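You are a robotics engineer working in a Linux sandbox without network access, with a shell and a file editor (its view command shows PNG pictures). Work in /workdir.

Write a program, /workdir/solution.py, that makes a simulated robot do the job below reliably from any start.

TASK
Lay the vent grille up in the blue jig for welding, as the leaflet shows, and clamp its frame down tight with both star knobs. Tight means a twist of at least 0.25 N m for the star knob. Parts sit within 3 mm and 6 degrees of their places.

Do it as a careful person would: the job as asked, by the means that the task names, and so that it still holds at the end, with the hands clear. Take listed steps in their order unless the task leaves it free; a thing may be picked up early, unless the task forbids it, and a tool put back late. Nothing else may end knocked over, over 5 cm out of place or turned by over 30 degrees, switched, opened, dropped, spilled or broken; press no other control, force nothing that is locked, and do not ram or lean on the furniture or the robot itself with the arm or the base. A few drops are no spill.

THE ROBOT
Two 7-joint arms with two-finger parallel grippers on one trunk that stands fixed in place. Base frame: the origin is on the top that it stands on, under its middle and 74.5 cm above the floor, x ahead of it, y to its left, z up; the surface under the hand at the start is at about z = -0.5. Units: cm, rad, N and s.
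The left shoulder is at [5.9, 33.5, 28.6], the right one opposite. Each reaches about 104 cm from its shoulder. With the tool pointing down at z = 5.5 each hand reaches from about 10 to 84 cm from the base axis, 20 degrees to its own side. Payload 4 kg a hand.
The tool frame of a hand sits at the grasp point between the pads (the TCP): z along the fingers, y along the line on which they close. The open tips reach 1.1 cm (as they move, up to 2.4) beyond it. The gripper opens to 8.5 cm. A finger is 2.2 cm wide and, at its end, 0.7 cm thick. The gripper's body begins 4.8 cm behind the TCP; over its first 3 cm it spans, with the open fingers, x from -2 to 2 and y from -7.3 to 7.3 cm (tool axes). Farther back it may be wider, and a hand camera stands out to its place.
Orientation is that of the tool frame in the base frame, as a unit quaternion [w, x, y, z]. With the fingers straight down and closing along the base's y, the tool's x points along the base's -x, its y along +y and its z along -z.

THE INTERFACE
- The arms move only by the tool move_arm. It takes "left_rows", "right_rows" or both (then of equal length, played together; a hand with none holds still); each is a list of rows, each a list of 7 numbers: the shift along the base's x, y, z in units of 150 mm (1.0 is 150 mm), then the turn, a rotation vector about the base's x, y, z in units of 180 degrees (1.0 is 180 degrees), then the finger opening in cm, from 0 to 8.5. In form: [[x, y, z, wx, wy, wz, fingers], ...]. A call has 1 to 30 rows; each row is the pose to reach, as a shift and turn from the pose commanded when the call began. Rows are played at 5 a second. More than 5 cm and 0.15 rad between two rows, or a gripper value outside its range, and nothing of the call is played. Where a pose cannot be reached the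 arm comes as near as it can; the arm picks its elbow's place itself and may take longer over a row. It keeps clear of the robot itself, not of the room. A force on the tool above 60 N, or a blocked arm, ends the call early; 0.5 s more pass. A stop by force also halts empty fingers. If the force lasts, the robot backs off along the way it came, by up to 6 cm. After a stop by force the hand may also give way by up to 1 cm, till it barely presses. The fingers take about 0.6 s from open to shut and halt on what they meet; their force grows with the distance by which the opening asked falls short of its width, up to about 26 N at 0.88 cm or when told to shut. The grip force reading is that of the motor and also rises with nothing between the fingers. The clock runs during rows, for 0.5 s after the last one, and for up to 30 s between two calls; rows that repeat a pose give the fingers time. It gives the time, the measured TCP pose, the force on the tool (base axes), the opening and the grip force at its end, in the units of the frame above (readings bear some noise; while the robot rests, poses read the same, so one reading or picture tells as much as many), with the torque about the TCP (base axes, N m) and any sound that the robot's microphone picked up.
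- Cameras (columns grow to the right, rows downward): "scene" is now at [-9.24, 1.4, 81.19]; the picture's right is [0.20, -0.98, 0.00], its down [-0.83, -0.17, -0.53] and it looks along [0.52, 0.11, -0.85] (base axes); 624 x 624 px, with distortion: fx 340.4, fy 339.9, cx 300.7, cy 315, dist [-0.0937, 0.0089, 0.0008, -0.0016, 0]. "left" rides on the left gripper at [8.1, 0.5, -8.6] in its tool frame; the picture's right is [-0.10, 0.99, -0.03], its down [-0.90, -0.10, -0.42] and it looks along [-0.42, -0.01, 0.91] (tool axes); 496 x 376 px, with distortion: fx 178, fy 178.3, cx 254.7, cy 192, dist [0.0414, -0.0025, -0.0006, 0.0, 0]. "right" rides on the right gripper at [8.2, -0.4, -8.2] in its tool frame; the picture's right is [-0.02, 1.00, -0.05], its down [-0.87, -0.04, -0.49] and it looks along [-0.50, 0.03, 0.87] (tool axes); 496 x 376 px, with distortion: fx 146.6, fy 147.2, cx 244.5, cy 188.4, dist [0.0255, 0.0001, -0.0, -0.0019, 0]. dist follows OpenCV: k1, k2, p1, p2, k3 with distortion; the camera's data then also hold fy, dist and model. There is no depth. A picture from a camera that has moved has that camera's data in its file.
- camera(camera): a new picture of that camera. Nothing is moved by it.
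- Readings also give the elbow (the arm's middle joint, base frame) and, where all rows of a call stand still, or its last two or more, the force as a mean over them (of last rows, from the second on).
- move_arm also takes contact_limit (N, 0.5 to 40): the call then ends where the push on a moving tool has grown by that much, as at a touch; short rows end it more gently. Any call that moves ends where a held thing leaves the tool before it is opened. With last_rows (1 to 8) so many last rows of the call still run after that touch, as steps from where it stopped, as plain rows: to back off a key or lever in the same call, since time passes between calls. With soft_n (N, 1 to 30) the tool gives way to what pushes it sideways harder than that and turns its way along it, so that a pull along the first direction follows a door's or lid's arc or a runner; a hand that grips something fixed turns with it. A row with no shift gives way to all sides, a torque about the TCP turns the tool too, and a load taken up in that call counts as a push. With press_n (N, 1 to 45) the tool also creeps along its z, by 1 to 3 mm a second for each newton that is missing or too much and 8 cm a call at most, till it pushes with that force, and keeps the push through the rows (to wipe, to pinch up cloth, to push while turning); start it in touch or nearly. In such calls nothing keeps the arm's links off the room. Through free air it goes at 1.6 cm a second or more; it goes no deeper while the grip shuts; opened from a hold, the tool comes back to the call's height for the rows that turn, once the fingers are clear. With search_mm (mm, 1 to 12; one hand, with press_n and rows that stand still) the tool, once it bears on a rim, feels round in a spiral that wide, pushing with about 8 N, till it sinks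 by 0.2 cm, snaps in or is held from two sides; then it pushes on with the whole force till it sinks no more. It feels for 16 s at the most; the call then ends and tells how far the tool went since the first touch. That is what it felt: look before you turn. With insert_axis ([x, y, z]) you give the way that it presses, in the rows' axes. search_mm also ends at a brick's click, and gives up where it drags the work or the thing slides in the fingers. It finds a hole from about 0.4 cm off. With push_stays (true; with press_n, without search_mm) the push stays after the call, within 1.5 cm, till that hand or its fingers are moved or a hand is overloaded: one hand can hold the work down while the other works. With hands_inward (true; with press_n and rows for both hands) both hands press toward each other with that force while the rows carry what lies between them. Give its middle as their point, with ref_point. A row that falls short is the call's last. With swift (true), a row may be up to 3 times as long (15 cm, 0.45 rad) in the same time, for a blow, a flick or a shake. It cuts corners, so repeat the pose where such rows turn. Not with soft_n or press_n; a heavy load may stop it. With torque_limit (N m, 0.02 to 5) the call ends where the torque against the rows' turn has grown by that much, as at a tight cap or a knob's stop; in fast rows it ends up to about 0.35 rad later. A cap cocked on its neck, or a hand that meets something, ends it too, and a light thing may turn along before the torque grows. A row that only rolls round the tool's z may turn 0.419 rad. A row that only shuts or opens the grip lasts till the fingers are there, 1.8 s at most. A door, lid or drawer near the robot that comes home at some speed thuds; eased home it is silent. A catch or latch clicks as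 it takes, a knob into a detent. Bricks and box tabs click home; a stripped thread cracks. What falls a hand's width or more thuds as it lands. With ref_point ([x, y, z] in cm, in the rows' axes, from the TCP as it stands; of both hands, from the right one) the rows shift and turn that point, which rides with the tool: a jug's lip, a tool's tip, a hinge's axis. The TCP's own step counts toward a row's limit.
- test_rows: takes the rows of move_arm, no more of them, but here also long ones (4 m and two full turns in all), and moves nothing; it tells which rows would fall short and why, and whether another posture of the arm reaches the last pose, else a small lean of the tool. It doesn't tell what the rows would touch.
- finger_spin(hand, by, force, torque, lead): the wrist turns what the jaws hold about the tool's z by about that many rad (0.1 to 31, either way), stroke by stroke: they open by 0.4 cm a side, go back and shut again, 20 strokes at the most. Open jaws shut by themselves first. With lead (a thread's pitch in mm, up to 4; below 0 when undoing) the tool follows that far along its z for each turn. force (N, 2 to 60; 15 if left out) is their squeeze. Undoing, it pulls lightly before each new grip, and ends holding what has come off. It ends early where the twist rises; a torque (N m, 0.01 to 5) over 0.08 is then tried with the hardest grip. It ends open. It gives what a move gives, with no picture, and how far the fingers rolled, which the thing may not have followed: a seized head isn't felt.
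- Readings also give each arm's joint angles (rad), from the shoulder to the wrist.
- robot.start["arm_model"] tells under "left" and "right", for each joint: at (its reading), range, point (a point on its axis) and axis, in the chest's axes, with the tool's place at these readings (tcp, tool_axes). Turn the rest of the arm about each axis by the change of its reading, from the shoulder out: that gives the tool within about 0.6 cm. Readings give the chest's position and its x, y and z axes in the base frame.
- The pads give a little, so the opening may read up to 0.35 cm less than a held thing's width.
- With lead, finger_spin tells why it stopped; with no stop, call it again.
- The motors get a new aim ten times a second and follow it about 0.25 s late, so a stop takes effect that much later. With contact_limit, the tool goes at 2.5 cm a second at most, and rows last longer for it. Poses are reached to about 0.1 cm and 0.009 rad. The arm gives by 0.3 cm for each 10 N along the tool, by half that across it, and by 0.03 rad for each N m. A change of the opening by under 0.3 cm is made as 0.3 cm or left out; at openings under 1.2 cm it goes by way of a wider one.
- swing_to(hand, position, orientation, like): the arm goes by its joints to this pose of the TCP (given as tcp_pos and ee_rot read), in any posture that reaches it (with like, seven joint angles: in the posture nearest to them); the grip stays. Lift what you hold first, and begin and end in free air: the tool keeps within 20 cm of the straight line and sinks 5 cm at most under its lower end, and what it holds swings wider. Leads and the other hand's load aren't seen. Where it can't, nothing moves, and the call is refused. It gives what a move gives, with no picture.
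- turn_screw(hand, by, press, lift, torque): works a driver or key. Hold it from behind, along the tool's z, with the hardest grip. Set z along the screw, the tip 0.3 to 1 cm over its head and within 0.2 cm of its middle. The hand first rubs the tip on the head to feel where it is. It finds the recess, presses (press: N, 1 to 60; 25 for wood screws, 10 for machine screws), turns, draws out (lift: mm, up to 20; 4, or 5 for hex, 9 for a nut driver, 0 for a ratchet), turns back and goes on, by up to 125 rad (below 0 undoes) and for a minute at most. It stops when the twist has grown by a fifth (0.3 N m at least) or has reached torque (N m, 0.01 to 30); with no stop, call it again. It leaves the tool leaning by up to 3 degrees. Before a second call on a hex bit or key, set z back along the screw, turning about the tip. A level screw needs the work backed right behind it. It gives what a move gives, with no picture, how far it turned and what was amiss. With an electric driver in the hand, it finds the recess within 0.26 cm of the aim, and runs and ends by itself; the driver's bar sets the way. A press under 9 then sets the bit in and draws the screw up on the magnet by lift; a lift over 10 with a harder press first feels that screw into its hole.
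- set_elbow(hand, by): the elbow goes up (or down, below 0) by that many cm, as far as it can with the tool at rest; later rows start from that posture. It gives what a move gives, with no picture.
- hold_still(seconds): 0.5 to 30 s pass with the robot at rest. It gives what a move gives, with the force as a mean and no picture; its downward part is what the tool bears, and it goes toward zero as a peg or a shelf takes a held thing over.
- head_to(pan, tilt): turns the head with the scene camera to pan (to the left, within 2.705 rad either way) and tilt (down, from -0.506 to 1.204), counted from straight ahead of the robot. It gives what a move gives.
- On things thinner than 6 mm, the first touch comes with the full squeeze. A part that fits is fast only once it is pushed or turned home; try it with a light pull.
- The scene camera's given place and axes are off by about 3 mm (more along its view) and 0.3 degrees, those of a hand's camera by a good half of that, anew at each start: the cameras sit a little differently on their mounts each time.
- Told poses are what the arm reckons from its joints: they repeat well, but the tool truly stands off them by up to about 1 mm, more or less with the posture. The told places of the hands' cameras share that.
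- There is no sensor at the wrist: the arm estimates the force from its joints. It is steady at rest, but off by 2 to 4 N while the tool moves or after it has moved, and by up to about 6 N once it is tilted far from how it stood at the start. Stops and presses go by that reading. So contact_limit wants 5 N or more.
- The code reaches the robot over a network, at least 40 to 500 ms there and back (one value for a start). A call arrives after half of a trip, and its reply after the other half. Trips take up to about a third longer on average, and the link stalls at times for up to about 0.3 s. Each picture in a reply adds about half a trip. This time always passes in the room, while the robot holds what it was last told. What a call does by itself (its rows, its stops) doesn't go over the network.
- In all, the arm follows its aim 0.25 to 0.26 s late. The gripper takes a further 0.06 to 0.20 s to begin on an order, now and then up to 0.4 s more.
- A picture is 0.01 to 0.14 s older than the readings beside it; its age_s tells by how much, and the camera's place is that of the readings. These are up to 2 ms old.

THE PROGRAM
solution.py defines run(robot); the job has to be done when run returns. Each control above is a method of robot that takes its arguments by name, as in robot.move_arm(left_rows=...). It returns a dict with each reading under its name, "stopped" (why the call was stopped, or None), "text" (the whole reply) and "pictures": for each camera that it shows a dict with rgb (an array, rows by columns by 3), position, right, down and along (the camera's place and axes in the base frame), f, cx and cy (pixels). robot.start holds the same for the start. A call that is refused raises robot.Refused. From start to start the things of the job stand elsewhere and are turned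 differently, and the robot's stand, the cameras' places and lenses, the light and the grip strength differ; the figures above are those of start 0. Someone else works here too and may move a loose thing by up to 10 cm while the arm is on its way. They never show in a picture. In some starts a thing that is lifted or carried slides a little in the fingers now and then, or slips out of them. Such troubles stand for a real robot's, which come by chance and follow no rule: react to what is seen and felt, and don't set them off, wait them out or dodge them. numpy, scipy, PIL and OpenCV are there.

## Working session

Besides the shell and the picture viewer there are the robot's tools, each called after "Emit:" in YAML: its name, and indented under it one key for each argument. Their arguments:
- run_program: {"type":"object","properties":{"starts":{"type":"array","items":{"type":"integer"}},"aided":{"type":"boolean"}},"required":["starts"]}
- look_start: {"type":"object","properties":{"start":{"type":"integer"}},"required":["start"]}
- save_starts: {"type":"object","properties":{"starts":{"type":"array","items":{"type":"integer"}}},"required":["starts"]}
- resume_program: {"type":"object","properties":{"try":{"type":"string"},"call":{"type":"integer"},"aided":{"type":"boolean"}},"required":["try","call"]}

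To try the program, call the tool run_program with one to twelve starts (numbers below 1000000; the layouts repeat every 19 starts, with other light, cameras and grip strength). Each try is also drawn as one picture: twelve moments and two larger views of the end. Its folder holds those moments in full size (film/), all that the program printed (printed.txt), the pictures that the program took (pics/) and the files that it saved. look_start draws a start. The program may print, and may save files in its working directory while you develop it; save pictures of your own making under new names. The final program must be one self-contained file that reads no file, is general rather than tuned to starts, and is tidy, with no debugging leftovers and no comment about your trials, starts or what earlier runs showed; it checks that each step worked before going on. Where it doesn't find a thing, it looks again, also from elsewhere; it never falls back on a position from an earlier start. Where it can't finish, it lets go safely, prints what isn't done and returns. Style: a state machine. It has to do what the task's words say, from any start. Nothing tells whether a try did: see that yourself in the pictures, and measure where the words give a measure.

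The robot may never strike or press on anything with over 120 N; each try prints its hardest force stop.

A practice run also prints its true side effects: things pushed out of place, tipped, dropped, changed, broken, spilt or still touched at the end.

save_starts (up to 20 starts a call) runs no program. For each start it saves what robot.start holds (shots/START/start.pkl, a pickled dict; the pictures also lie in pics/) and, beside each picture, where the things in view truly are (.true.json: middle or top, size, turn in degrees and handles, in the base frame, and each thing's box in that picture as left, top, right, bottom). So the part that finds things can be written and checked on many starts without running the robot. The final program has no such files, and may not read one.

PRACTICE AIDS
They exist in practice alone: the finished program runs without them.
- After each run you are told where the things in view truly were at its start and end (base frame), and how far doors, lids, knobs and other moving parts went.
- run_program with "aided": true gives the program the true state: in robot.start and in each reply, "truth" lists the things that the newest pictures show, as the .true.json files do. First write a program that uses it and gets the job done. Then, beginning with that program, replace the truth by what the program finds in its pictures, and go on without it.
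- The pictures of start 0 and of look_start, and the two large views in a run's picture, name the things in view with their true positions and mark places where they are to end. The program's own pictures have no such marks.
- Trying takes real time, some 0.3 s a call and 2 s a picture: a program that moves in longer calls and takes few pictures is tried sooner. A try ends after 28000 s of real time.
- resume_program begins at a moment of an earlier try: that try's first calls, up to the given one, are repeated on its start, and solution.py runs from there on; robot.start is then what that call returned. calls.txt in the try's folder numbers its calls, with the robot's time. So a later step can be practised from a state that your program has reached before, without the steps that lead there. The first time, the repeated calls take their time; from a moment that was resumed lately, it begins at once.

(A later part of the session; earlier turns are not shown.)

Emit:
run_program:
  starts: [1007,1009,1011,1013,1015,1017,1019,1021,1023,1025]

```text
start 1007: the program ran to its end; ended at 1915 s after 518 calls; force stops 0; side effects: none; picture: runs/016_start1007/film.png
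truly, at the start (base frame, cm): long frame tube middle [42.3, 30.6, 0.4], turned 8.0 degrees; short frame tube middle [62.2, 44.2, 0.4], turned 92.0 degrees; long notched bar middle [36.2, -32.6, 1.5], turned -168.0 degrees; clamp bar middle [41.0, 48.9, -0.1], turned -24.0 degrees; long frame tube middle [21.1, 51.8, 0.4], turned 180.0 degrees; short frame tube middle [19.8, 44.2, 0.4], turned -7.0 degrees; long notched bar middle [36.9, -35.9, 1.5], turned -168.0 degrees; clamp bar middle [18.2, 31.7, -0.1], turned -171.0 degrees; short notched bar middle [34.1, -22.7, 1.5], turned -169.0 degrees; short notched bar middle [34.8, -26.0, 1.5], turned -168.0 degrees; short notched bar middle [35.5, -29.3, 1.5], turned -168.0 degrees; gilt ring middle [55.0, -15.7, 0.4], turned 133.0 degrees; gilt ring middle [55.2, -4.0, 0.4], turned 134.0 degrees; gilt ring middle [39.0, 42.0, 0.4], turned 78.0 degrees; gilt ring middle [47.4, 51.6, 0.4], turned -124.0 degrees; star knob middle [57.2, -33.1, 0.6], turned 179.0 degrees
truly, at the end (base frame, cm): long frame tube middle [46.8, 6.0, 1.3], turned -81.0 degrees; short frame tube middle [39.1, -8.1, 1.3], turned 9.0 degrees; long notched bar middle [40.2, 5.0, 1.3], turned -81.0 degrees; clamp bar middle [39.5, -10.8, 2.7], turned 98.0 degrees; long frame tube middle [27.5, 3.1, 1.3], turned 99.0 degrees; short frame tube middle [35.3, 17.1, 1.3], turned 9.0 degrees; long notched bar middle [34.2, 4.1, 1.3], turned 99.0 degrees; clamp bar middle [34.9, 19.9, 2.7], turned 99.0 degrees; short notched bar middle [37.2, 4.5, 1.3], turned -171.0 degrees; short notched bar middle [36.3, 10.5, 1.3], turned -172.0 degrees; short notched bar middle [38.1, -1.4, 1.3], turned -172.0 degrees; gilt ring middle [44.5, -3.4, 1.3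], turned -52.0 degrees; gilt ring middle [41.9, 14.3, 1.3], turned -153.0 degrees; gilt ring middle [29.9, 12.5, 1.3], turned -20.0 degrees; gilt ring middle [32.6, -5.3, 1.3], turned 101.0 degrees; star knob middle [39.5, -10.8, 4.4], turned -62.0 degrees
Done: the grille is laid up and both knobs are tight.

start 1009: the program ran to its end; ended at 1801 s after 575 calls; force stops 0; side effects: none; picture: runs/016_start1009/film.png
truly, at the start (base frame, cm): long frame tube middle [36.4, 22.4, 0.8], turned -4.0 degrees; short frame tube middle [37.5, 37.6, 0.8], turned -27.0 degrees; long notched bar middle [21.6, -42.9, 2.0], turned 176.0 degrees; clamp bar middle [54.1, 32.9, 0.4], turned -99.0 degrees; long frame tube middle [45.5, 27.5, 0.8], turned -6.0 degrees; short frame tube middle [47.8, 42.6, 0.8], turned 155.0 degrees; long notched bar middle [21.0, -48.0, 2.0], turned 179.0 degrees; clamp bar middle [66.6, 42.0, 0.4], turned 20.0 degrees; short notched bar middle [22.1, -34.2, 2.0], turned 175.0 degrees; short notched bar middle [22.1, -36.1, 2.0], turned 176.0 degrees; short notched bar middle [21.8, -39.5, 2.0], turned 176.0 degrees; gilt ring middle [36.6, -38.8, 0.8], turned -97.0 degrees; gilt ring middle [53.7, -43.7, 0.8], turned 90.0 degrees; gilt ring middle [48.7, -19.7, 0.8], turned 143.0 degrees; gilt ring middle [51.0, -2.3, 0.8], turned 96.0 degrees; star knob middle [54.0, 15.6, 1.1], turned 65.0 degrees
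truly, at the end (base frame, cm): long frame tube middle [44.0, -5.9, 1.8], turned -104.0 degrees; short frame tube middle [37.7, 9.1, 1.8], turned -14.0 degrees; long notched bar middle [37.4, -4.2, 1.8], turned -105.0 degrees; clamp bar middle [38.5, 11.9, 3.2], turned -104.0 degrees; long frame tube middle [24.8, -0.9, 1.8], turned -104.0 degrees; short frame tube middle [31.2, -16.0, 1.8], turned -14.0 degrees; long notched bar middle [31.5, -2.7, 1.8], turned -105.0 degrees; clamp bar middle [30.5, -18.8, 3.2], turned -104.0 degrees; short notched bar middle [34.5, -3.4, 1.8], turned 166.0 degrees; short notched bar middle [36.0, 2.5, 1.8], turned 165.0 degrees; short notched bar middle [32.9, -9.4, 1.8], turned 166.0 degrees; gilt ring middle [30.8, 6.9, 1.8], turned -56.0 degrees; gilt ring middle [26.2, -10.9, 1.8], turned 27.0 degrees; gilt ring middle [38.2, -13.8, 1.8], turned 51.0 degrees; gilt ring middle [42.7, 3.9, 1.8], turned -3.0 degrees; star knob middle [38.4, 11.8, 4.9], turned 161.0 degrees
Done: the grille is laid up and both knobs are tight.

start 1011: the program ran to its end; ended at 1972 s after 613 calls; force stops 0; side effects: none; picture: runs/016_start1011/film.png
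truly, at the start (base frame, cm): long frame tube middle [22.5, 46.6, 0.8], turned 7.0 degrees; short frame tube middle [18.2, 60.3, 0.8], turned 24.0 degrees; long notched bar middle [36.3, -14.9, 2.1], turned -170.0 degrees; clamp bar middle [49.8, 25.4, 0.2], turned 96.0 degrees; long frame tube middle [13.7, 51.9, 0.8], turned -165.0 degrees; short frame tube middle [12.8, 72.2, 0.8], turned -12.0 degrees; long notched bar middle [36.9, -18.7, 2.1], turned -170.0 degrees; clamp bar middle [54.3, 55.9, 0.2], turned 116.0 degrees; short notched bar middle [34.3, -3.5, 2.1], turned 10.0 degrees; short notched bar middle [35.0, -7.3, 2.1], turned 10.0 degrees; short notched bar middle [35.6, -11.1, 2.1], turned 10.0 degrees; gilt ring middle [37.4, -25.1, 0.8], turned -28.0 degrees; gilt ring middle [57.6, -7.9, 0.8], turned -142.0 degrees; gilt ring middle [49.3, 15.3, 0.8], turned -71.0 degrees; gilt ring middle [44.2, 66.0, 0.8], turned 6.0 degrees; star knob middle [49.5, 4.2, 1.0], turned -40.0 degrees
truly, at the end (base frame, cm): long frame tube middle [41.8, 24.0, 1.8], turned 100.0 degrees; short frame tube middle [28.4, 36.4, 1.8], turned 10.0 degrees; long notched bar middle [34.2, 22.6, 1.8], turned 100.0 degrees; clamp bar middle [33.9, 4.6, 3.4], turned 100.0 degrees; long frame tube middle [20.0, 20.2, 1.8], turned 100.0 degrees; short frame tube middle [33.4, 7.8, 1.8], turned -170.0 degrees; long notched bar middle [27.5, 21.5, 1.8], turned 100.0 degrees; clamp bar middle [27.9, 39.5, 3.4], turned 100.0 degrees; short notched bar middle [30.9, 22.0, 1.8], turned -170.0 degrees; short notched bar middle [29.7, 28.7, 1.8], turned -170.0 degrees; short notched bar middle [32.1, 15.3, 1.8], turned -170.0 degrees; gilt ring middle [22.4, 30.9, 1.8],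 turned -72.0 degrees; gilt ring middle [39.3, 13.1, 1.8], turned 130.0 degrees; gilt ring middle [36.0, 33.5, 1.8], turned 113.0 degrees; gilt ring middle [26.0, 10.7, 1.8], turned 156.0 degrees; star knob middle [33.9, 4.7, 5.3], turned 109.0 degrees
aim: the right arm was stopped on its way: stopped (right hand): the held thing left the tool; the commanded pose is now the measured one
Done: the grille is laid up and both knobs are tight.

start 1013: the program ran to its end; ended at 2400 s after 756 calls; force stops 0; side effects: none; picture: runs/016_start1013/film.png
truly, at the start (base frame, cm): long frame tube middle [28.7, 28.3, 0.0], turned -6.0 degrees; short frame tube middle [37.1, 45.3, 0.0], turned -19.0 degrees; long notched bar middle [27.0, -32.1, 1.2], turned -179.0 degrees; clamp bar middle [54.7, 41.3, -0.5], turned 133.0 degrees; long frame tube middle [46.4, 32.3, 0.0], turned -20.0 degrees; short frame tube middle [17.0, 40.2, 0.0], turned -19.0 degrees; long notched bar middle [26.5, -37.4, 1.2], turned -178.0 degrees; clamp bar middle [44.1, 51.1, -0.5], turned -20.0 degrees; short notched bar middle [26.1, -23.2, 1.2], turned -178.0 degrees; short notched bar middle [26.2, -26.7, 1.2], turned -178.0 degrees; short notched bar middle [26.3, -30.3, 1.2], turned -178.0 degrees; gilt ring middle [49.4, -21.7, 0.0], turned -87.0 degrees; gilt ring middle [57.9, -27.5, 0.0], turned 126.0 degrees; gilt ring middle [46.2, -37.7, 0.0], turned 2.0 degrees; gilt ring middle [54.2, 9.2, 0.0], turned 97.0 degrees; star knob middle [51.7, -8.8, 0.2], turned -7.0 degrees
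truly, at the end (base frame, cm): long frame tube middle [45.8, 2.1, 1.0], turned -98.0 degrees; short frame tube middle [33.7, -9.7, 1.0], turned 172.0 degrees; long notched bar middle [38.8, 3.1, 1.0], turned -98.0 degrees; clamp bar middle [38.1, 19.8, 2.5], turned 82.0 degrees; long frame tube middle [25.5, 5.1, 1.0], turned 82.0 degrees; short frame tube middle [37.6, 16.9, 1.0], turned -8.0 degrees; long notched bar middle [32.5, 4.0, 1.0], turned -98.0 degrees; clamp bar middle [33.3, -12.6, 2.5], turned -99.0 degrees; short notched bar middle [35.6, 3.5, 1.0], turned -8.0 degrees; short notched bar middle [36.6, 9.8, 1.0], turned 172.0 degrees; short notched bar middle [34.8, -2.7, 1.0], turned 172.0 degrees; gilt ring middle [40.4, -6.8, 1.0], turned 153.0 degrees; gilt ring middle [30.7, 14.1, 1.0], turned 130.0 degrees; gilt ring middle [28.0, -4.8, 1.0], turned 131.0 degrees; gilt ring middle [43.3, 12.0, 1.0], turned 8.0 degrees; star knob middle [38.0, 19.8, 4.2], turned -154.0 degrees
insert: the long bar does not go into its seat
screw: the knob does not get tight
Done: the grille is laid up and both knobs are tight.

start 1015: the program ran to its end; ended at 1938 s after 605 calls; force stops 0; side effects: none; picture: runs/016_start1015/film.png
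truly, at the start (base frame, cm): long frame tube middle [28.3, 16.2, 0.4], turned -11.0 degrees; short frame tube middle [35.4, 30.5, 0.4], turned -8.0 degrees; long notched bar middle [21.1, -43.9, 1.6], turned 166.0 degrees; clamp bar middle [62.9, 26.7, 0.0], turned 13.0 degrees; long frame tube middle [36.2, 21.0, 0.4], turned -11.0 degrees; short frame tube middle [53.7, 38.0, 0.4], turned -80.0 degrees; long notched bar middle [20.3, -47.4, 1.6], turned -14.0 degrees; clamp bar middle [45.3, 45.1, 0.0], turned -56.0 degrees; short notched bar middle [23.7, -33.7, 1.6], turned 166.0 degrees; short notched bar middle [22.8, -37.1, 1.6], turned 166.0 degrees; short notched bar middle [22.0, -40.5, 1.6], turned 166.0 degrees; gilt ring middle [55.3, 14.1, 0.4], turned 112.0 degrees; gilt ring middle [45.1, -55.0, 0.4], turned 1.0 degrees; gilt ring middle [69.1, 20.3, 0.4], turned -22.0 degrees; gilt ring middle [53.3, 0.7, 0.4], turned 135.0 degrees; star knob middle [47.5, -42.4, 0.7], turned 37.0 degrees
truly, at the end (base frame, cm): long frame tube middle [42.6, -8.7, 1.4], turned -101.0 degrees; short frame tube middle [35.3, 6.3, 1.4], turned -11.0 degrees; long notched bar middle [35.8, -7.3, 1.4], turned -101.0 degrees; clamp bar middle [35.8, 9.2, 2.9], turned 79.0 degrees; long frame tube middle [22.7, -4.8, 1.4], turned -101.0 degrees; short frame tube middle [30.0, -19.7, 1.4], turned 169.0 degrees; long notched bar middle [29.6, -6.1, 1.4], turned 79.0 degrees; clamp bar middle [29.5, -22.6, 2.9], turned 79.0 degrees; short notched bar middle [32.7, -6.7, 1.4], turned 169.0 degrees; short notched bar middle [31.5, -12.8, 1.4], turned -11.0 degrees; short notched bar middle [34.0, -0.5, 1.4], turned 169.0 degrees; gilt ring middle [36.9, -17.0, 1.4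], turned -17.0 degrees; gilt ring middle [24.7, -14.6, 1.4], turned 39.0 degrees; gilt ring middle [28.3, 3.7, 1.4], turned 146.0 degrees; gilt ring middle [40.7, 1.4, 1.4], turned 134.0 degrees; star knob middle [29.5, -22.6, 4.6], turned 12.0 degrees
pick: stopped in row 4 (right hand): the held thing left the tool; the commanded pose is now the measured one
pick: the ring is no longer between the fingers
aim: the right arm was stopped on its way: stopped (right hand): the held thing left the tool; the commanded pose is now the measured one
Done: the grille is laid up and both knobs are tight.

start 1017: the program ran to its end; ended at 1936 s after 624 calls; force stops 0; side effects: none; picture: runs/016_start1017/film.png
truly, at the start (base frame, cm): long frame tube middle [25.0, 8.4, 0.9], turned -8.0 degrees; short frame tube middle [32.2, 20.0, 0.9], turned 1.0 degrees; long notched bar middle [24.0, -52.0, 2.2], turned 175.0 degrees; clamp bar middle [52.7, -5.0, 0.4], turned -13.0 degrees; long frame tube middle [42.7, 11.3, 0.9], turned -3.0 degrees; short frame tube middle [36.4, 27.3, 0.9], turned 4.0 degrees; long notched bar middle [23.7, -55.7, 2.2], turned 175.0 degrees; clamp bar middle [53.4, 18.9, 0.4], turned -31.0 degrees; short notched bar middle [25.0, -40.8, 2.2], turned 175.0 degrees; short notched bar middle [24.7, -44.5, 2.2], turned 175.0 degrees; short notched bar middle [24.3, -46.7, 2.2], turned 176.0 degrees; gilt ring middle [32.5, -66.5, 0.9], turned -126.0 degrees; gilt ring middle [9.0, -60.6, 0.9], turned 7.0 degrees; gilt ring middle [68.2, 13.5, 0.9], turned -69.0 degrees; gilt ring middle [66.7, 3.8, 0.9], turned -116.0 degrees; star knob middle [48.9, -25.2, 1.2], turned -95.0 degrees
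truly, at the end (base frame, cm): long frame tube middle [43.0, -18.2, 2.0], turned -100.0 degrees; short frame tube middle [35.0, -2.4, 2.0], turned -10.0 degrees; long notched bar middle [35.6, -16.8, 2.0], turned 80.0 degrees; clamp bar middle [35.4, 0.7, 3.5], turned -100.0 degrees; long frame tube middle [21.8, -14.4, 2.0], turned 80.0 degrees; short frame tube middle [29.8, -30.1, 2.0], turned 170.0 degrees; long notched bar middle [29.1, -15.7, 2.0], turned 80.0 degrees; clamp bar middle [29.3, -33.3, 3.5], turned -100.0 degrees; short notched bar middle [32.3, -16.3, 2.0], turned 170.0 degrees; short notched bar middle [33.6, -9.7, 2.0], turned 170.0 degrees; short notched bar middle [31.2, -22.8, 2.0], turned 170.0 degrees; gilt ring middle [24.1, -24.9, 2.0], turned -17.0 degrees; gilt ring middle [27.6, -5.2, 2.0], turned -179.0 degrees; gilt ring middle [40.6, -7.5, 2.0], turned -145.0 degrees; gilt ring middle [37.2, -27.3, 2.0], turned -118.0 degrees; star knob middle [35.4, 0.7, 5.3], turned -58.0 degrees
pick: stopped in row 3 (left hand): the held thing left the tool; the commanded pose is now the measured one
Done: the grille is laid up and both knobs are tight.

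start 1019: the program ran to its end; ended at 1872 s after 590 calls; force stops 0; side effects: none; picture: runs/016_start1019/film.png
truly, at the start (base frame, cm): long frame tube middle [49.3, 27.4, 0.1], turned -37.0 degrees; short frame tube middle [39.5, 46.6, 0.1], turned -36.0 degrees; long notched bar middle [17.0, -23.3, 1.3], turned 138.0 degrees; clamp bar middle [55.1, 8.8, -0.4], turned 167.0 degrees; long frame tube middle [44.9, 36.5, 0.1], turned -34.0 degrees; short frame tube middle [50.9, 46.9, 0.1], turned -47.0 degrees; long notched bar middle [14.6, -25.9, 1.3], turned 138.0 degrees; clamp bar middle [64.4, 48.4, -0.4], turned -123.0 degrees; short notched bar middle [24.1, -15.3, 1.3], turned 138.0 degrees; short notched bar middle [21.7, -18.0, 1.3], turned 138.0 degrees; short notched bar middle [19.3, -20.6, 1.3], turned 138.0 degrees; gilt ring middle [33.8, -26.3, 0.1], turned 169.0 degrees; gilt ring middle [79.5, 30.5, 0.1], turned -130.0 degrees; gilt ring middle [47.1, -6.5, 0.1], turned -3.0 degrees; gilt ring middle [73.5, 21.2, 0.1], turned 32.0 degrees; star knob middle [1.7, -25.3, 0.4], turned -30.0 degrees
truly, at the end (base frame, cm): long frame tube middle [41.7, 2.7, 1.1], turned -122.0 degrees; short frame tube middle [40.3, 19.5, 1.1], turned -32.0 degrees; long notched bar middle [35.8, 6.5, 1.1], turned -122.0 degrees; clamp bar middle [41.9, 22.0, 2.6], turned 58.0 degrees; long frame tube middle [24.5, 13.7, 1.1], turned -122.0 degrees; short frame tube middle [26.0, -3.1, 1.1], turned -33.0 degrees; long notched bar middle [30.5, 9.9, 1.1], turned 58.0 degrees; clamp bar middle [24.4, -5.6, 2.6], turned 58.0 degrees; short notched bar middle [33.1, 8.2, 1.1], turned -32.0 degrees; short notched bar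 middle [36.6, 13.5, 1.1], turned -32.0 degrees; short notched bar middle [29.8, 2.8, 1.1], turned -32.0 degrees; gilt ring middle [33.3, -3.2, 1.1], turned -66.0 degrees; gilt ring middle [22.7, 3.7, 1.1], turned 61.0 degrees; gilt ring middle [43.6, 12.9, 1.1], turned 24.0 degrees; gilt ring middle [32.9, 19.5, 1.1], turned -88.0 degrees; star knob middle [24.4, -5.6, 4.3], turned -52.0 degrees
pick: stopped in row 5 (left hand): the held thing left the tool; the commanded pose is now the measured one
Done: the grille is laid up and both knobs are tight.

start 1021: the program ran to its end; ended at 1786 s after 581 calls; force stops 0; side effects: none; picture: runs/016_start1021/film.png
truly, at the start (base frame, cm): long frame tube middle [47.4, 38.3, 1.0], turned -17.0 degrees; short frame tube middle [40.2, 50.0, 1.0], turned -16.0 degrees; long notched bar middle [16.6, -20.4, 2.3], turned 152.0 degrees; clamp bar middle [75.6, 41.0, 0.4], turned -33.0 degrees; long frame tube middle [47.0, 42.8, 1.0], turned -15.0 degrees; short frame tube middle [44.0, 60.9, 1.0], turned -43.0 degrees; long notched bar middle [14.8, -23.8, 2.3], turned 152.0 degrees; clamp bar middle [56.1, 48.7, 0.4], turned -57.0 degrees; short notched bar middle [22.0, -10.1, 2.3], turned 152.0 degrees; short notched bar middle [20.2, -13.6, 2.3], turned 152.0 degrees; short notched bar middle [18.4, -17.0, 2.3], turned 152.0 degrees; gilt ring middle [37.2, -34.5, 1.0], turned 152.0 degrees; gilt ring middle [62.3, 52.1, 1.0], turned 110.0 degrees; gilt ring middle [60.0, 9.5, 1.0], turned 180.0 degrees; gilt ring middle [54.3, -25.7, 1.0], turned 153.0 degrees; star knob middle [59.2, 25.2, 1.2], turned -136.0 degrees
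truly, at the end (base frame, cm): long frame tube middle [49.5, 10.4, 2.1], turned 75.0 degrees; short frame tube middle [42.5, 27.3, 2.0], turned -15.0 degrees; long notched bar middle [42.1, 12.4, 2.1], turned -105.0 degrees; clamp bar middle [34.2, -4.0, 3.7], turned 76.0 degrees; long frame tube middle [28.0, 16.1, 2.1], turned -105.0 degrees; short frame tube middle [35.1, -0.9, 2.1], turned -15.0 degrees; long notched bar middle [35.4, 14.1, 2.1], turned 75.0 degrees; clamp bar middle [43.3, 30.4, 3.7], turned -105.0 degrees; short notched bar middle [38.8, 13.2, 2.1], turned -15.0 degrees; short notched bar middle [40.5, 19.9, 2.1], turned -15.0 degrees; short notched bar middle [37.0, 6.5, 2.1], turned -15.0 degrees; gilt ring middle [29.5, 5.0, 2.1], turned -124.0 degrees; gilt ring middle [34.7, 25.1, 2.1], turned 26.0 degrees; gilt ring middle [48.2, 21.5, 2.1], turned 23.0 degrees; gilt ring middle [42.7, 1.5, 2.1], turned -69.0 degrees; star knob middle [43.3, 30.4, 5.5], turned -165.0 degrees
aim: the right arm was stopped on its way: stopped (right hand): the held thing left the tool; the commanded pose is now the measured one
Done: the grille is laid up and both knobs are tight.

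start 1023: the program ran to its end; ended at 2105 s after 660 calls; force stops 0; side effects: none; picture: runs/016_start1023/film.png
truly, at the start (base frame, cm): long frame tube middle [37.8, 16.9, 0.4], turned 13.0 degrees; short frame tube middle [27.4, 27.3, 0.4], turned 8.0 degrees; long notched bar middle [51.3, -44.1, 1.6], turned -175.0 degrees; clamp bar middle [8.7, 20.5, -0.1], turned -45.0 degrees; long frame tube middle [32.9, 21.4, 0.4], turned 14.0 degrees; short frame tube middle [44.3, 43.6, 0.4], turned -178.0 degrees; long notched bar middle [51.7, -49.4, 1.6], turned -175.0 degrees; clamp bar middle [32.1, 36.2, -0.1], turned -39.0 degrees; short notched bar middle [49.2, -31.6, 1.6], turned -173.0 degrees; short notched bar middle [50.6, -36.8, 1.6], turned -175.0 degrees; short notched bar middle [50.9, -40.5, 1.6], turned -175.0 degrees; gilt ring middle [69.1, -27.1, 0.4], turned 75.0 degrees; gilt ring middle [41.5, 31.6, 0.4], turned -165.0 degrees; gilt ring middle [55.3, -19.3, 0.4], turned 92.0 degrees; gilt ring middle [52.4, -0.6, 0.4], turned -110.0 degrees; star knob middle [54.2, -8.0, 0.6], turned -178.0 degrees
truly, at the end (base frame, cm): long frame tube middle [45.9, -6.1, 1.4], turned 101.0 degrees; short frame tube middle [32.9, 5.4, 1.4], turned -169.0 degrees; long notched bar middle [38.8, -7.5, 1.4], turned 101.0 degrees; clamp bar middle [32.4, 8.4, 2.9], turned -79.0 degrees; long frame tube middle [25.2, -10.1, 1.4], turned 101.0 degrees; short frame tube middle [38.1, -21.7, 1.4], turned 11.0 degrees; long notched bar middle [32.4, -8.7, 1.4], turned 101.0 degrees; clamp bar middle [38.7, -24.7, 2.9], turned -79.0 degrees; short notched bar middle [35.6, -8.1, 1.4], turned -169.0 degrees; short notched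 bar middle [34.4, -1.7, 1.4], turned -169.0 degrees; short notched bar middle [36.7, -14.5, 1.4], turned 11.0 degrees; gilt ring middle [27.4, 0.2, 1.4], turned -114.0 degrees; gilt ring middle [31.0, -19.0, 1.4], turned 49.0 degrees; gilt ring middle [43.9, -16.5, 1.4], turned -23.0 degrees; gilt ring middle [40.3, 2.6, 1.4], turned -106.0 degrees; star knob middle [32.5, 8.4, 4.7], turned 164.0 degrees
pick: stopped in row 5 (left hand): the held thing left the tool; the commanded pose is now the measured one
pick: stopped in row 7 (left hand): the held thing left the tool; the commanded pose is now the measured one
make_room: no hand can get at the knob where it lies
Done: the grille is laid up and both knobs are tight.

start 1025: the program ran to its end; ended at 1776 s after 527 calls; force stops 0; side effects: none; picture: runs/016_start1025/film.png
truly, at the start (base frame, cm): long frame tube middle [41.9, 37.3, 0.9], turned -13.0 degrees; short frame tube middle [44.5, 46.1, 0.9], turned -18.0 degrees; long notched bar middle [27.7, -25.6, 2.1], turned 169.0 degrees; clamp bar middle [63.9, 32.7, 0.4], turned -140.0 degrees; long frame tube middle [42.8, 40.9, 0.9], turned -13.0 degrees; short frame tube middle [36.2, 56.3, 0.9], turned 30.0 degrees; long notched bar middle [26.9, -29.2, 2.1], turned 169.0 degrees; clamp bar middle [69.6, 41.4, 0.4], turned 59.0 degrees; short notched bar middle [29.8, -14.7, 2.1], turned 169.0 degrees; short notched bar middle [29.1, -18.4, 2.1], turned 169.0 degrees; short notched bar middle [28.4, -22.0, 2.1], turned 169.0 degrees; gilt ring middle [59.7, 50.3, 0.9], turned 80.0 degrees; gilt ring middle [36.4, -37.3, 0.9], turned 136.0 degrees; gilt ring middle [46.8, -17.9, 0.9], turned 122.0 degrees; gilt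 ring middle [74.4, 37.6, 0.9], turned -14.0 degrees; star knob middle [61.2, -33.6, 1.2], turned -97.0 degrees
truly, at the end (base frame, cm): long frame tube middle [50.5, 8.8, 1.9], turned 80.0 degrees; short frame tube middle [42.4, 24.3, 1.9], turned -10.0 degrees; long notched bar middle [43.3, 10.1, 1.9], turned -100.0 degrees; clamp bar middle [42.9, 27.3, 3.5], turned 80.0 degrees; long frame tube middle [29.6, 12.3, 1.9], turned 80.0 degrees; short frame tube middle [37.7, -3.1, 1.9], turned -9.0 degrees; long notched bar middle [36.8, 11.2, 1.9], turned -100.0 degrees; clamp bar middle [37.2, -6.1, 3.5], turned 80.0 degrees; short notched bar middle [40.1, 10.6, 1.9], turned -10.0 degrees; short notched bar middle [41.2, 17.1, 1.9], turned -10.0 degrees; short notched bar middle [39.0, 4.2, 1.9], turned -10.0 degrees; gilt ring middle [35.2, 21.4, 1.9], turned -156.0 degrees; gilt ring middle [31.9, 1.9, 1.9], turned -29.0 degrees; gilt ring middle [48.0, 19.2, 1.9], turned 163.0 degrees; gilt ring middle [44.8, -0.2, 1.9], turned 107.0 degrees; star knob middle [37.2, -6.1, 5.3], turned 175.0 degrees
Done: the grille is laid up and both knobs are tight.
```

```bash
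cd /workdir; ls; ls runs | tail -20; wc -l src/* tmp/dbg.py; cat mk.sh; cd tmp; cat l.py; python3 l.py '016_start*' | cut -c1-220 | head -150
```

```text
__pycache__
log.txt
mk.sh
pics
runs
shots
solution.py
src
start0
tmp
013_start17
013_start4
013_start8
014_start15
015_start20
015_start22
015_start24
015_start26
015_start28
015_start31
016_start1007
016_start1009
016_start1011
016_start1013
016_start1015
016_start1017
016_start1019
016_start1021
016_start1023
016_start1025
   162 src/10_geometry.py
   126 src/20_kit.py
   167 src/30_arm.py
   197 src/35_vision.py
   134 src/40_room.py
   168 src/45_search.py
   169 src/50_station.py
   177 src/55_stock.py
   189 src/60_planner.py
   359 src/70_job.py
    87 tmp/dbg.py
  1935 total
#!/bin/bash
cd /workdir; cat "$@" > solution.py; python3 -m py_compile solution.py
import sys,re,glob
import numpy as np
# condensed log: only anomalies
def vec(s): return np.array([float(x) for x in s.split()])
for run in sys.argv[1:]:
  for f in sorted(glob.glob('/workdir/runs/%s/log.txt'%run)):
    L=open(f).read().split('\n'); print('==',f.split('/')[-2],len(L),[l for l in L if l[:1].isupper()][-1][:30]); n=0
    for i,l in enumerate(L):
        show=False
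        if 'TROUBLE' in l or l.startswith(('SEARCH','SURVEY','HAND_OVER','MAKE_ROOM','PUT_DOWN','  FOUND','  INJECT','  FELT')) or 'Error' in l: show=True
        if (l.startswith(('SURVEY','  FELT')) and i<12) or l.endswith('best 0.00') or (l.startswith('  FELT') and abs(float(l[6:]))<.15): show=False
        if l.startswith('  found') and float(re.search(r' b (\S+)',l)[1])<.16: show=True
        if l.startswith('PICK') and 'rough1' in l: show=True
        if l.startswith('  fit') and not l.startswith(('  fit discover','  fit candid')):
            m=re.search(r'd \[(.*?)\] \[(.*?)\] sup (\S+)',l); e=re.search(r'err \[(.*?)\]',l)
            d,s=vec(m[1]),float(m[3]); er=np.abs(vec(e[1])).max() if e else 0
            if 'rack' not in l and (np.abs(d).max()>0.5 or s<0.45 or (0.4<er and (er<3 or 'knob' not in l))): show=True
        if show:
            n+=1
            if n<=40: print(i+1,re.sub(r'\s+',' ',l).replace('[ ','[').replace(' ]',']').replace(' 0.00 ',' ')[:150])
== 016_start1007 390 FINISH t1906 r1492 c85 
97 PICK t545 r483 c55 short tube left w2.41 op4.41 rough1 at [-0. 0.03 0.09] z[-0. -0.34 -0.94]
101 PUT_DOWN t559 r491 c55 
103 SEARCH t581 r506 c56 
106  FOUND short tube v43 [42.2 32.4 0.4] b 0.52 
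== 016_start1009 387 FINISH t1786 r1426 c86 
351 PUT_DOWN t1398 r1132 c77 
353 SEARCH t1421 r1153 c77 
355  FOUND knob v122 [41.1 22.7 1.1] b 0.14 
367  fit has_slid knob v128 [30.5 -18.8 8.7] d [-0.7 -0.03 0.78] [0. -0.3 -0.] sup 0.74 
== 016_start1011 414 FINISH t1962 r1578 c102 
231  TROUBLE the right arm was stopped on its way: stopped (right hand): the held thing left the tool; the commanded pose is now the measured one
233 SEARCH t1027 r856 c73 
236  FOUND ring v85 [51.1 -1.9 0.7] b 0.39 
311 PICK t1248 r1029 c92 clamp left w7.47 op8.50 rough1 at [0. 0. -0.3] z[0. 0. -1.]
315 PUT_DOWN t1258 r1037 c92 
317 SEARCH t1282 r1055 c93 
319  FOUND clamp v111 [51.3 -8.1 0.2] b 0.50 
394  fit has_slid knob v134 [33.9 4.6 9.4] d [-0.62 0.01 0.62] [0.1 -3.9 0.] sup 0.74 
== 016_start1013 493 FINISH t2392 r2031 c193 
34  found ring v12 [54.1 9.1 0.] b 0.15 
35  FOUND no ring best 0.21
40  found ring v19 [46.2 -37.8 0.] b 0.14 
153  TROUBLE the long bar does not go into its seat
155 PUT_DOWN t731 r712 c103 
157 SEARCH t749 r730 c104 
159  FOUND long bar v57 [42.4 29.9 0.] b 0.33 
269 SEARCH t1142 r1057 c136 
272  FOUND ring v96 [40.6 -6.8 1.9] b 0.21 
279 PICK t1179 r1087 c146 ring right w5.60 op7.60 rough1 at [0.1 -0.1 0.38] z[-0.03 -0.04 -1.]
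283 PUT_DOWN t1190 r1095 c146 
285 SEARCH t1218 r1118 c146 
287  FOUND ring v102 [43.6 -25. -0.] b 0.23 
438  TROUBLE the knob does not get tight
440 SEARCH t1927 r1670 c168 
442  FOUND knob v147 [37.4 -21.7 0.4] b 0.43 
449 PICK t1985 r1718 c180 knob right w3.59 op4.59 rough1 at [0.03 0.05 0.57] z[-0.36 0.42 -0.83]
453 PUT_DOWN t2000 r1729 c180 
455 SEARCH t2023 r1748 c180 
457  FOUND knob v153 [40.6 -24.6 0.3] b 0.23 
== 016_start1015 424 FINISH t1931 r1577 c123 
169  TROUBLE stopped in row 4 (right hand): the held thing left the tool; the commanded pose is now the measured one
171 SEARCH t708 r617 c59 
174  FOUND short bar v67 [22.7 -37. 1.6] b 0.51 
221  fit pick ring v84 [53.2 0.8 0.4] d [0. 0.03 0.] [0. 0. -0.] sup 0.04 
222  TROUBLE the ring is no longer between the fingers
224 SEARCH t916 r775 c83 
226  FOUND ring v85 [51.1 -8.1 0.4] b 0.42 
238  TROUBLE the right arm was stopped on its way: stopped (right hand): the held thing left the tool; the commanded pose is now the measured one
240 SEARCH t1004 r842 c96 
242  FOUND ring v91 [56.6 -1.6 0.4] b 0.50 
== 016_start1017 414 FINISH t1926 r1736 c147 
35  FOUND no ring best 0.54
224  TROUBLE stopped in row 3 (left hand): the held thing left the tool; the commanded pose is now the measured one
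226 SEARCH t938 r902 c116 
229  FOUND ring v79 [66.6 3.9 0.9] b 0.42 
== 016_start1019 406 FINISH t1861 r1450 c90 
311  TROUBLE stopped in row 5 (left hand): the held thing left the tool; the commanded pose is now the measured one
313 SEARCH t1149 r896 c73 
315  FOUND clamp v111 [63.2 49.1 -0.4] b 0.58 
371 PUT_DOWN t1528 r1184 c81 
373 SEARCH t1545 r1199 c82 
375  FOUND knob v128 [-17.9 -16.3 0.3] b 0.41 
== 016_start1021 409 FINISH t1778 r1456 c91 
275  TROUBLE the right arm was stopped on its way: stopped (right hand): the held thing left the tool; the commanded pose is now the measured one
277 SEARCH t1020 r829 c74 
280  FOUND ring v97 [37.3 -26.8 0.9] b 0.46 
== 016_start1023 457 FINISH t2099 r2022 c457 
35  FOUND no ring best 0.43
39  FOUND no knob best 0.27
40  found ring v19 [69.2 -27.1 0.4] b 0.13 
310  TROUBLE stopped in row 5 (left hand): the held thing left the tool; the commanded pose is now the measured one
312 SEARCH t951 r1023 c222 
314  FOUND clamp v113 [31.7 36.1 -0.1] b 0.53 
325  TROUBLE stopped in row 7 (left hand): the held thing left the tool; the commanded pose is now the measured one
327 SEARCH t1011 r1065 c228 
329  FOUND clamp v119 [31.4 36.4 -0.1] b 0.51 
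349  fit inspect knob v128 [65. 24.4 1.6] d [-0.24 -0.57 0.] [0. 0. -10.7] sup 0.34 
350 SEARCH t1077 r1116 c234 
352  FOUND knob v129 [59.6 17.9 0.7] b 0.10 
384  fit inspect knob v137 [59.6 17.9 0.7] d [0.5 0.74 0.] [-0. 0. -1.1] sup 0.52 
385 MAKE_ROOM t1439 r1402 c250 
386  TROUBLE no hand can get at the knob where it lies
388 SEARCH t1439 r1408 c256 
390  FOUND no knob best 0.07
391 SURVEY t1468 r1443 c270 
402  FOUND no knob best 0.08
403  found knob v148 [78.4 -59. 0.8] b 0.15 
406 MAKE_ROOM t1582 r1599 c357 
410 SEARCH t1642 r1634 c357 
413 SURVEY t1684 r1668 c365 
424  FOUND no knob best 0.22
== 016_start1025 377 FINISH t1768 r1419 c80 
```

```bash
cd /workdir; cat src/70_job.py
```

```text
# ---------------------------------------------------------------- the state machine

PICKS_PER_SURVEY = 7
SURVEYS_PER_SEAT = 4
TROUBLES_PER_SEAT = 40
TIGHT = 0.4
THREAD_PITCH = 1.25


class Job:
    """Each state does one step, checks it, and gives the next state."""

    def __init__(self, robot):
        self.robot, self.station = robot, Station(robot)
        self.stock = self.planner = None
        self.part = self.views = self.arm = self.grasp = self.opening = self.seat = self.seating = self.meeting = None
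        self.holding = self.doubtful = self.reviewed = False
        self.tries, self.failures = collections.Counter(), []

    @property
    def room(self):
        return self.station.room

    def run(self):
        state = self.measure
        while state:
            try:
                state = state()
            except (Trouble, self.robot.Refused) as trouble:
                print('%s: %s' % (state.__name__, trouble))
                state = self.recover if self.may('recover', TROUBLES_PER_SEAT) else self.finish

    def may(self, step, times):
        """Counts a try at a step. The counts begin anew with each seat that is filled."""
        self.tries[step] += 1
        return self.tries[step] <= times

    # ------------------------------------------------------------ finding things

    def measure(self):
        station = self.station
        if not self.may('measure', 3):
            return self.finish
        pans = [-0.8, 0.8, -0.4, 0.4, 0.0]
        while not station.spot_jig(station.look()):
            if not pans:
                return self.finish
            self.robot.head_to(pan=pans.pop(), tilt=1.05)
        self.robot.head_to(pan=float(np.arctan2(station.jig[1, 3], station.jig[0, 3] + 9)), tilt=1.05)
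        station.measure_jig()
        self.stock = Stock(station)
        self.planner = Planner(self.stock)
        return self.survey

    def survey(self):
        if not self.may('survey', SURVEYS_PER_SEAT):
            return self.finish
        self.part, self.room.headroom, self.tries['pick'] = None, 9.0, 0
        self.stock.survey()
        return self.choose

    def search(self):
        self.room.headroom = 9.0
        self.stock.search(self.part)
        return self.survey if self.stock.missing(self.part.kind) and self.may('look further', 2) else self.choose

    def choose(self):
        stock, kind = self.stock, self.stock.wanted()
        if kind is None:
            return self.finish
        if kind.sort == 'clamp' and not self.reviewed:
            return self.review
        loose = [part for part in stock.parts if part.seat is None and (part.kind is kind or stock.in_the_way(part))]
        if not loose or not self.may('pick', PICKS_PER_SURVEY):
            return self.survey

        def rank(part):
            failed = sum(norm((T - part.T)[:3, 3]) < 4 for T in self.failures)
            return not stock.in_the_way(part), failed // 2, -round(part.T[2, 3]), norm((part.T - self.station.jig)[:2, 3])

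        self.part = min(loose, key=rank)
        self.room.headroom = stock.headroom()
        self.seat = stock.seat_under(self.part)
        return self.inspect if self.seat is None or self.part.kind.sort == 'knob' else self.feel

    def inspect(self):
        """Measures the part from straight above, with the hand that is to take it."""
        part, kind = self.part, self.part.kind
        self.failures.append(part.T)
        picking = self.planner.pick(part, self.failures)
        if not picking:
            return self.make_room
        arm, grasp, _ = picking
        heading = yaw_of(part.T @ grasp.tool) + kind.long * np.pi / 2
        self.views = [self.station.look_at([arm, self.room.other(arm)], part.T[:3, 3], 10, heading, -20)]
        T = self.stock.confirm(part, self.views, 0.3, 1.0)
        if T is None:
            return self.search
        part.T = T
        picking = self.planner.pick(part, self.failures)
        if not picking:
            return self.make_room
        self.arm, self.grasp, self.opening = picking
        return self.approach

    # ------------------------------------------------------------ handling things

    def make_room(self):
        """Where no hand can take the part, puts a loose neighbour aside, or drags the part into the open with the fingertips."""
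        beside = [other for other in self.stock.loose_beside(self.part) if self.planner.pick(other, self.failures)]
        if beside and self.may('put aside', 2):
            self.part, self.seat = beside[0], None
            return self.inspect
        arm, T, way = self.planner.dragging(self.part)
        arm.grip(0)
        self.station.bring(arm, raised(T, self.room.headroom))
        if not arm.line(raised(T, 1), contact_limit=9) and arm.line(raised(T, -0.7), step=0.1, contact_limit=7):
            arm.line(moved(arm.aim, way), step=0.25, press_n=7)
        self.rise(arm)
        self.part.T = moved(self.part.T, way)
        return self.search

    def approach(self):
        """Brings the hand over the part, and looks again."""
        arm, part = self.arm, self.part
        self.failures.append(part.T @ self.grasp.tool)
        self.station.bring(arm, self.planner.hover(part.kind, self.grasp, part.T @ self.grasp.tool))
        view = self.station.look(arm)
        if self.stock.confirm(part, [view], 0.15, 0.6) is None:
            return self.search
        T = self.stock.confirm(part, self.views + [view], 0.08, 0.5)
        part.T = part.T if T is None else T
        return self.pick

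    def pick(self):
        arm, part, grasp = self.arm, self.part, self.grasp
        T = part.T @ grasp.tool
        arm.grip(self.opening)
        near = moved(T, 3 * unit(UP - T[2, 1] * T[:3, 1]))
        if not arm.line(near, contact_limit=9):
            arm.line(T, step=0.3, contact_limit=9)
        if norm((arm.T - T)[:3, 3]) > 0.3:
            raise Trouble('the fingers met something on their way down')
        if self.stock.confirm(part, [self.station.look(arm)], 0.15, 0.6) is None:
            raise Trouble('the %s is no longer between the fingers' % part.kind.name)
        self.take(arm, grasp)
        if part.kind.sort == 'knob' and self.seat is not None:
            return self.screw
        self.check_hold(arm.line(self.planner.hover(part.kind, grasp, T), step=1.0, contact_limit=25))
        return self.carry

    def take(self, arm, grasp):
        """Shuts the fingers on the part, and checks by their opening that they have it."""
        kind = self.part.kind
        arm.grip(0)
        if not max(0.15, grasp.width - 0.9) < arm.opening < grasp.width + 0.9:
            found = arm.opening
            arm.grip(max(found, grasp.width) + RELEASE)
            raise Trouble('the fingers shut to %.1f cm, which is not the %s' % (found, kind.name))
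        self.arm, self.holding, self.part.was_held = arm, True, True
        self.grasp = grasp._replace(rough=grasp.rough or abs(arm.opening - grasp.width) > 0.2)
        radius = max(kind.half[1:])
        spine = [(x, 0, 0, radius) for x in np.linspace(-1, 1, 9) * (kind.half[0] - radius)]
        arm.load = carried(inv(grasp.tool), np.array(spine))

    def check_hold(self, stopped=None):
        if stopped or self.arm.empty:
            raise Trouble(stopped or 'the %s has left the fingers' % self.part.kind.name)
        self.part.T = self.arm.T @ inv(self.grasp.tool)

    def let_go(self, wider):
        arm = self.arm
        self.part.T = arm.T @ inv(self.grasp.tool)
        arm.grip(max(arm.opening, self.grasp.width) + wider)
        self.holding, arm.load = False, np.zeros((0, 4))

    def rise(self, arm):
        """Lifts a hand and its load clear of the things on the bench. Gives why it could not, or None."""
        balls = carried(arm.T, np.vstack([hand_balls(0), hand_balls(8.5), arm.load]))
        short = self.room.level + self.room.headroom + 0.5 - (balls[:, 2] - balls[:, 3]).min()
        return arm.line(raised(arm.aim, short), step=1.0, contact_limit=25) if short > 0 else None

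    def carry(self):
        """Decides where the part goes: to a seat, to the other hand, or down on the bench for a better grasp."""
        task = self.arm, self.part.kind, self.grasp, self.stock.relief(self.part)
        self.seating = self.planner.seating(*task)
        if self.seating:
            return self.aim
        self.meeting = self.planner.meeting(*task)
        return self.hand_over if self.meeting else self.put_down

    def has_slid(self, views):
        """Checks how the part sits in the fingers, and notes a clear change."""
        arm, kind = self.arm, self.part.kind
        self.check_hold()
        pads, lever = arm.T @ pose((0, 0, tip_reach(arm.opening) - 0.7)), max(kind.half[0], 5)
        (_, as_taken), (T, support) = (fit(kind, self.part.T, views, (slip, 0.03, slip, 0.005, slip / lever, 0.003), frame=pads)
                                       for slip in (0.05, 0.3))
        if max(as_taken, support) < 0.5 and self.may('doubt the hold', 2):
            raise Trouble('the %s does not sit in the fingers as it should' % kind.name)
        slid = support > max(0.6, as_taken + 0.25)
        if slid:
            self.part.T, self.grasp = T, self.grasp._replace(tool=inv(T) @ arm.T)
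        return slid

    def aim(self):
        """Brings the part over its seat, and looks how it sits in the fingers."""
        station, arm = self.station, self.arm
        T = station.jig_for[arm] @ self.seating[1] @ self.grasp.tool
        self.room.go(arm, self.planner.hover(self.part.kind, self.grasp, T))
        if self.has_slid([station.look(arm), station.look()]):
            return self.carry if self.may('aim', 4) else self.put_down
        return self.insert

    def insert(self):
        """Lowers the part into its seat. Where it meets a rim, it tries again a little to the side."""
        arm, kind = self.arm, self.part.kind
        self.seat, goal, drop = self.seating
        goal = self.station.jig_for[arm] @ goal
        home = raised(goal @ self.grasp.tool, 0.73 * self.station.scale if kind.sort == 'knob' else drop)
        if kind.long:
            offsets = [(0, 0)] + [(side * x, 0) for x in (0.12, 0.24, 0.38, 0.52) for side in (1, -1)]
        else:
            offsets = np.vstack([(0, 0), polygon(0.13, 6), polygon(0.26, 10)])
        height = 2.0
        for offset in offsets:
            T = moved(home, goal[:3, :2] @ offset)
            arm.line(raised(T, height + 0.4), contact_limit=15)
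            arm.line(raised(T, -0.1), step=0.15, contact_limit=9)
            self.check_hold()
            height = arm.T[2, 3] - home[2, 3]
            if height < 0.45 - drop / 10:
                self.doubtful = np.any(offset) or height > 0.2 or norm(self.grasp.tool[:2, 3]) > 4
                return self.screw if kind.sort == 'knob' else self.release
            arm.line(raised(arm.aim, 0.5))
        self.grasp = self.grasp._replace(rough=True)
        raise Trouble('the %s does not go into its seat' % kind.name)

    def screw(self):
        """Spins the knob down its stud till it is tight, and tries it once more."""
        arm, tight = self.arm, False
        self.holding, self.doubtful, arm.load = False, True, np.zeros((0, 4))
        for _ in range(11):
            reply = arm.spin(7.0, TIGHT, THREAD_PITCH)
            was_tight, tight = tight, 'torque asked for' in (reply['stopped'] or '')
            if was_tight and tight:
                return self.release
            if reply['stopped'] and not tight:
                break
        raise Trouble('the knob does not get tight')

    def release(self):
        """Lets go, and looks whether the part sits."""
        part = self.part
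        self.let_go(RELEASE)
        part.T = self.station.jig @ part.kind.seats[self.seat]
        self.room.headroom = self.stock.headroom()
        self.rise(self.arm)
        self.arm.grip(8.5)
        if part.kind.sort != 'knob' and self.stock.confirm(part, [self.station.look(self.arm)], 0.1, 0.4) is None:
            return self.search
        return self.feel if self.doubtful else self.tick_off

    def feel(self):
        """Taps a part in its seat at both ends: that settles it, and tells whether it is all the way down."""
        station, part, (length, _, height) = self.station, self.part, self.part.kind.half
        T, reach = station.jig @ part.kind.seats[self.seat], length - min(1.5, length / 4)
        ends = apply(T, [(reach, 0, height), (-reach, 0, height)])
        front, back = (station.touch(station.handiest(end), end, yaw_of(T) + np.pi / 2) - end[2] for end in ends)
        if min(front, back) < -0.4:
            raise Trouble('the %s is not in its seat' % part.kind.name)
        if max(front, back) < 0.3:
            return self.tick_off
        part.T = T @ motion((0, 0, (front + back) / 2), (0, np.arctan2(back - front, 2 * reach), 0))
        return self.inspect

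    def tick_off(self):
        part = self.part
        part.seat, part.T = self.seat, self.station.jig @ part.kind.seats[self.seat]
        self.part, self.failures, self.stock.lost = None, [], []
        self.tries.clear()
        self.room.barred.clear()
        return self.choose

    def review(self):
        """Before the clamps go on, looks again at all that is laid up. A part that seems amiss is open again."""
        station, self.reviewed = self.station, True
        views = [view for y in (7, -7) for view in station.views_of(apply(station.jig, (0, y, 2)), 13, [yaw_of(station.jig) + np.pi], -20)]
        for part in self.stock.parts:
            if part.seat is not None and self.stock.confirm(part, views, 0.1, 0.4) is None:
                part.seat = None
        return self.choose

    def hand_over(self):
        """Passes a bar that was picked up flat to the other hand, which takes it by its faces."""
        giver, taker, (second, T) = self.arm, self.room.other(self.arm), self.meeting
        back = pose((0, 0, -6))
        self.room.go(giver, T @ self.grasp.tool)
        taker.grip(3.0)
        self.room.go(taker, T @ second.tool @ back)
        self.has_slid([self.station.look(arm) for arm in (giver, taker)])
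        try:
            if taker.line(self.part.T @ second.tool, contact_limit=12):
                raise Trouble('the second hand met something')
            self.take(taker, second)
        finally:
            idle = self.room.other(self.arm)
            idle.load = np.zeros((0, 4))
            idle.grip(4.0)
            idle.line(idle.aim @ back)
        self.room.park(giver)
        self.check_hold()
        return self.carry

    def put_down(self):
        arm = self.arm
        T = self.planner.resting(arm, self.part, self.grasp)
        self.station.bring(arm, self.planner.hover(self.part.kind, self.grasp, T))
        if not arm.line(raised(T, 2), contact_limit=9):
            arm.line(raised(T, -0.5), step=0.15, contact_limit=8)
        self.let_go(2.0)
        self.rise(arm)
        return self.search

    # ------------------------------------------------------------ troubles and the end

    def recover(self):
        if self.holding and self.arm.empty:
            self.let_go(0)
        for arm in self.station.arms if self.room else ():
            if self.rise(arm) and self.holding and arm is self.arm:
                self.let_go(RELEASE)
                self.rise(arm)
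        if self.holding:
            return self.put_down
        return self.search if self.part else self.survey if self.stock else self.measure

    def finish(self):
        with contextlib.suppress(self.robot.Refused):
            if self.holding:
                self.arm.line(raised(self.arm.aim, self.room.level - self.arm.T[2, 3]), contact_limit=9)
                self.let_go(RELEASE)
        for arm in self.station.arms * 2 if self.room else ():
            with contextlib.suppress(Trouble, self.robot.Refused):
                self.rise(arm)
                self.room.park(arm)
        if not self.stock:
            print('Not done: the jig was not found, so nothing is laid up.')
        elif self.stock.wanted():
            left = [(len(self.stock.free_seats(kind)), kind.name) for kind in self.stock.kinds]
            print('Not done. Still to be put in place: ' + ', '.join('%d x %s' % entry for entry in left if entry[0]))
        else:
            print('Done: the grille is laid up and both knobs are tight.')


def run(robot):
    Job(robot).run()
```

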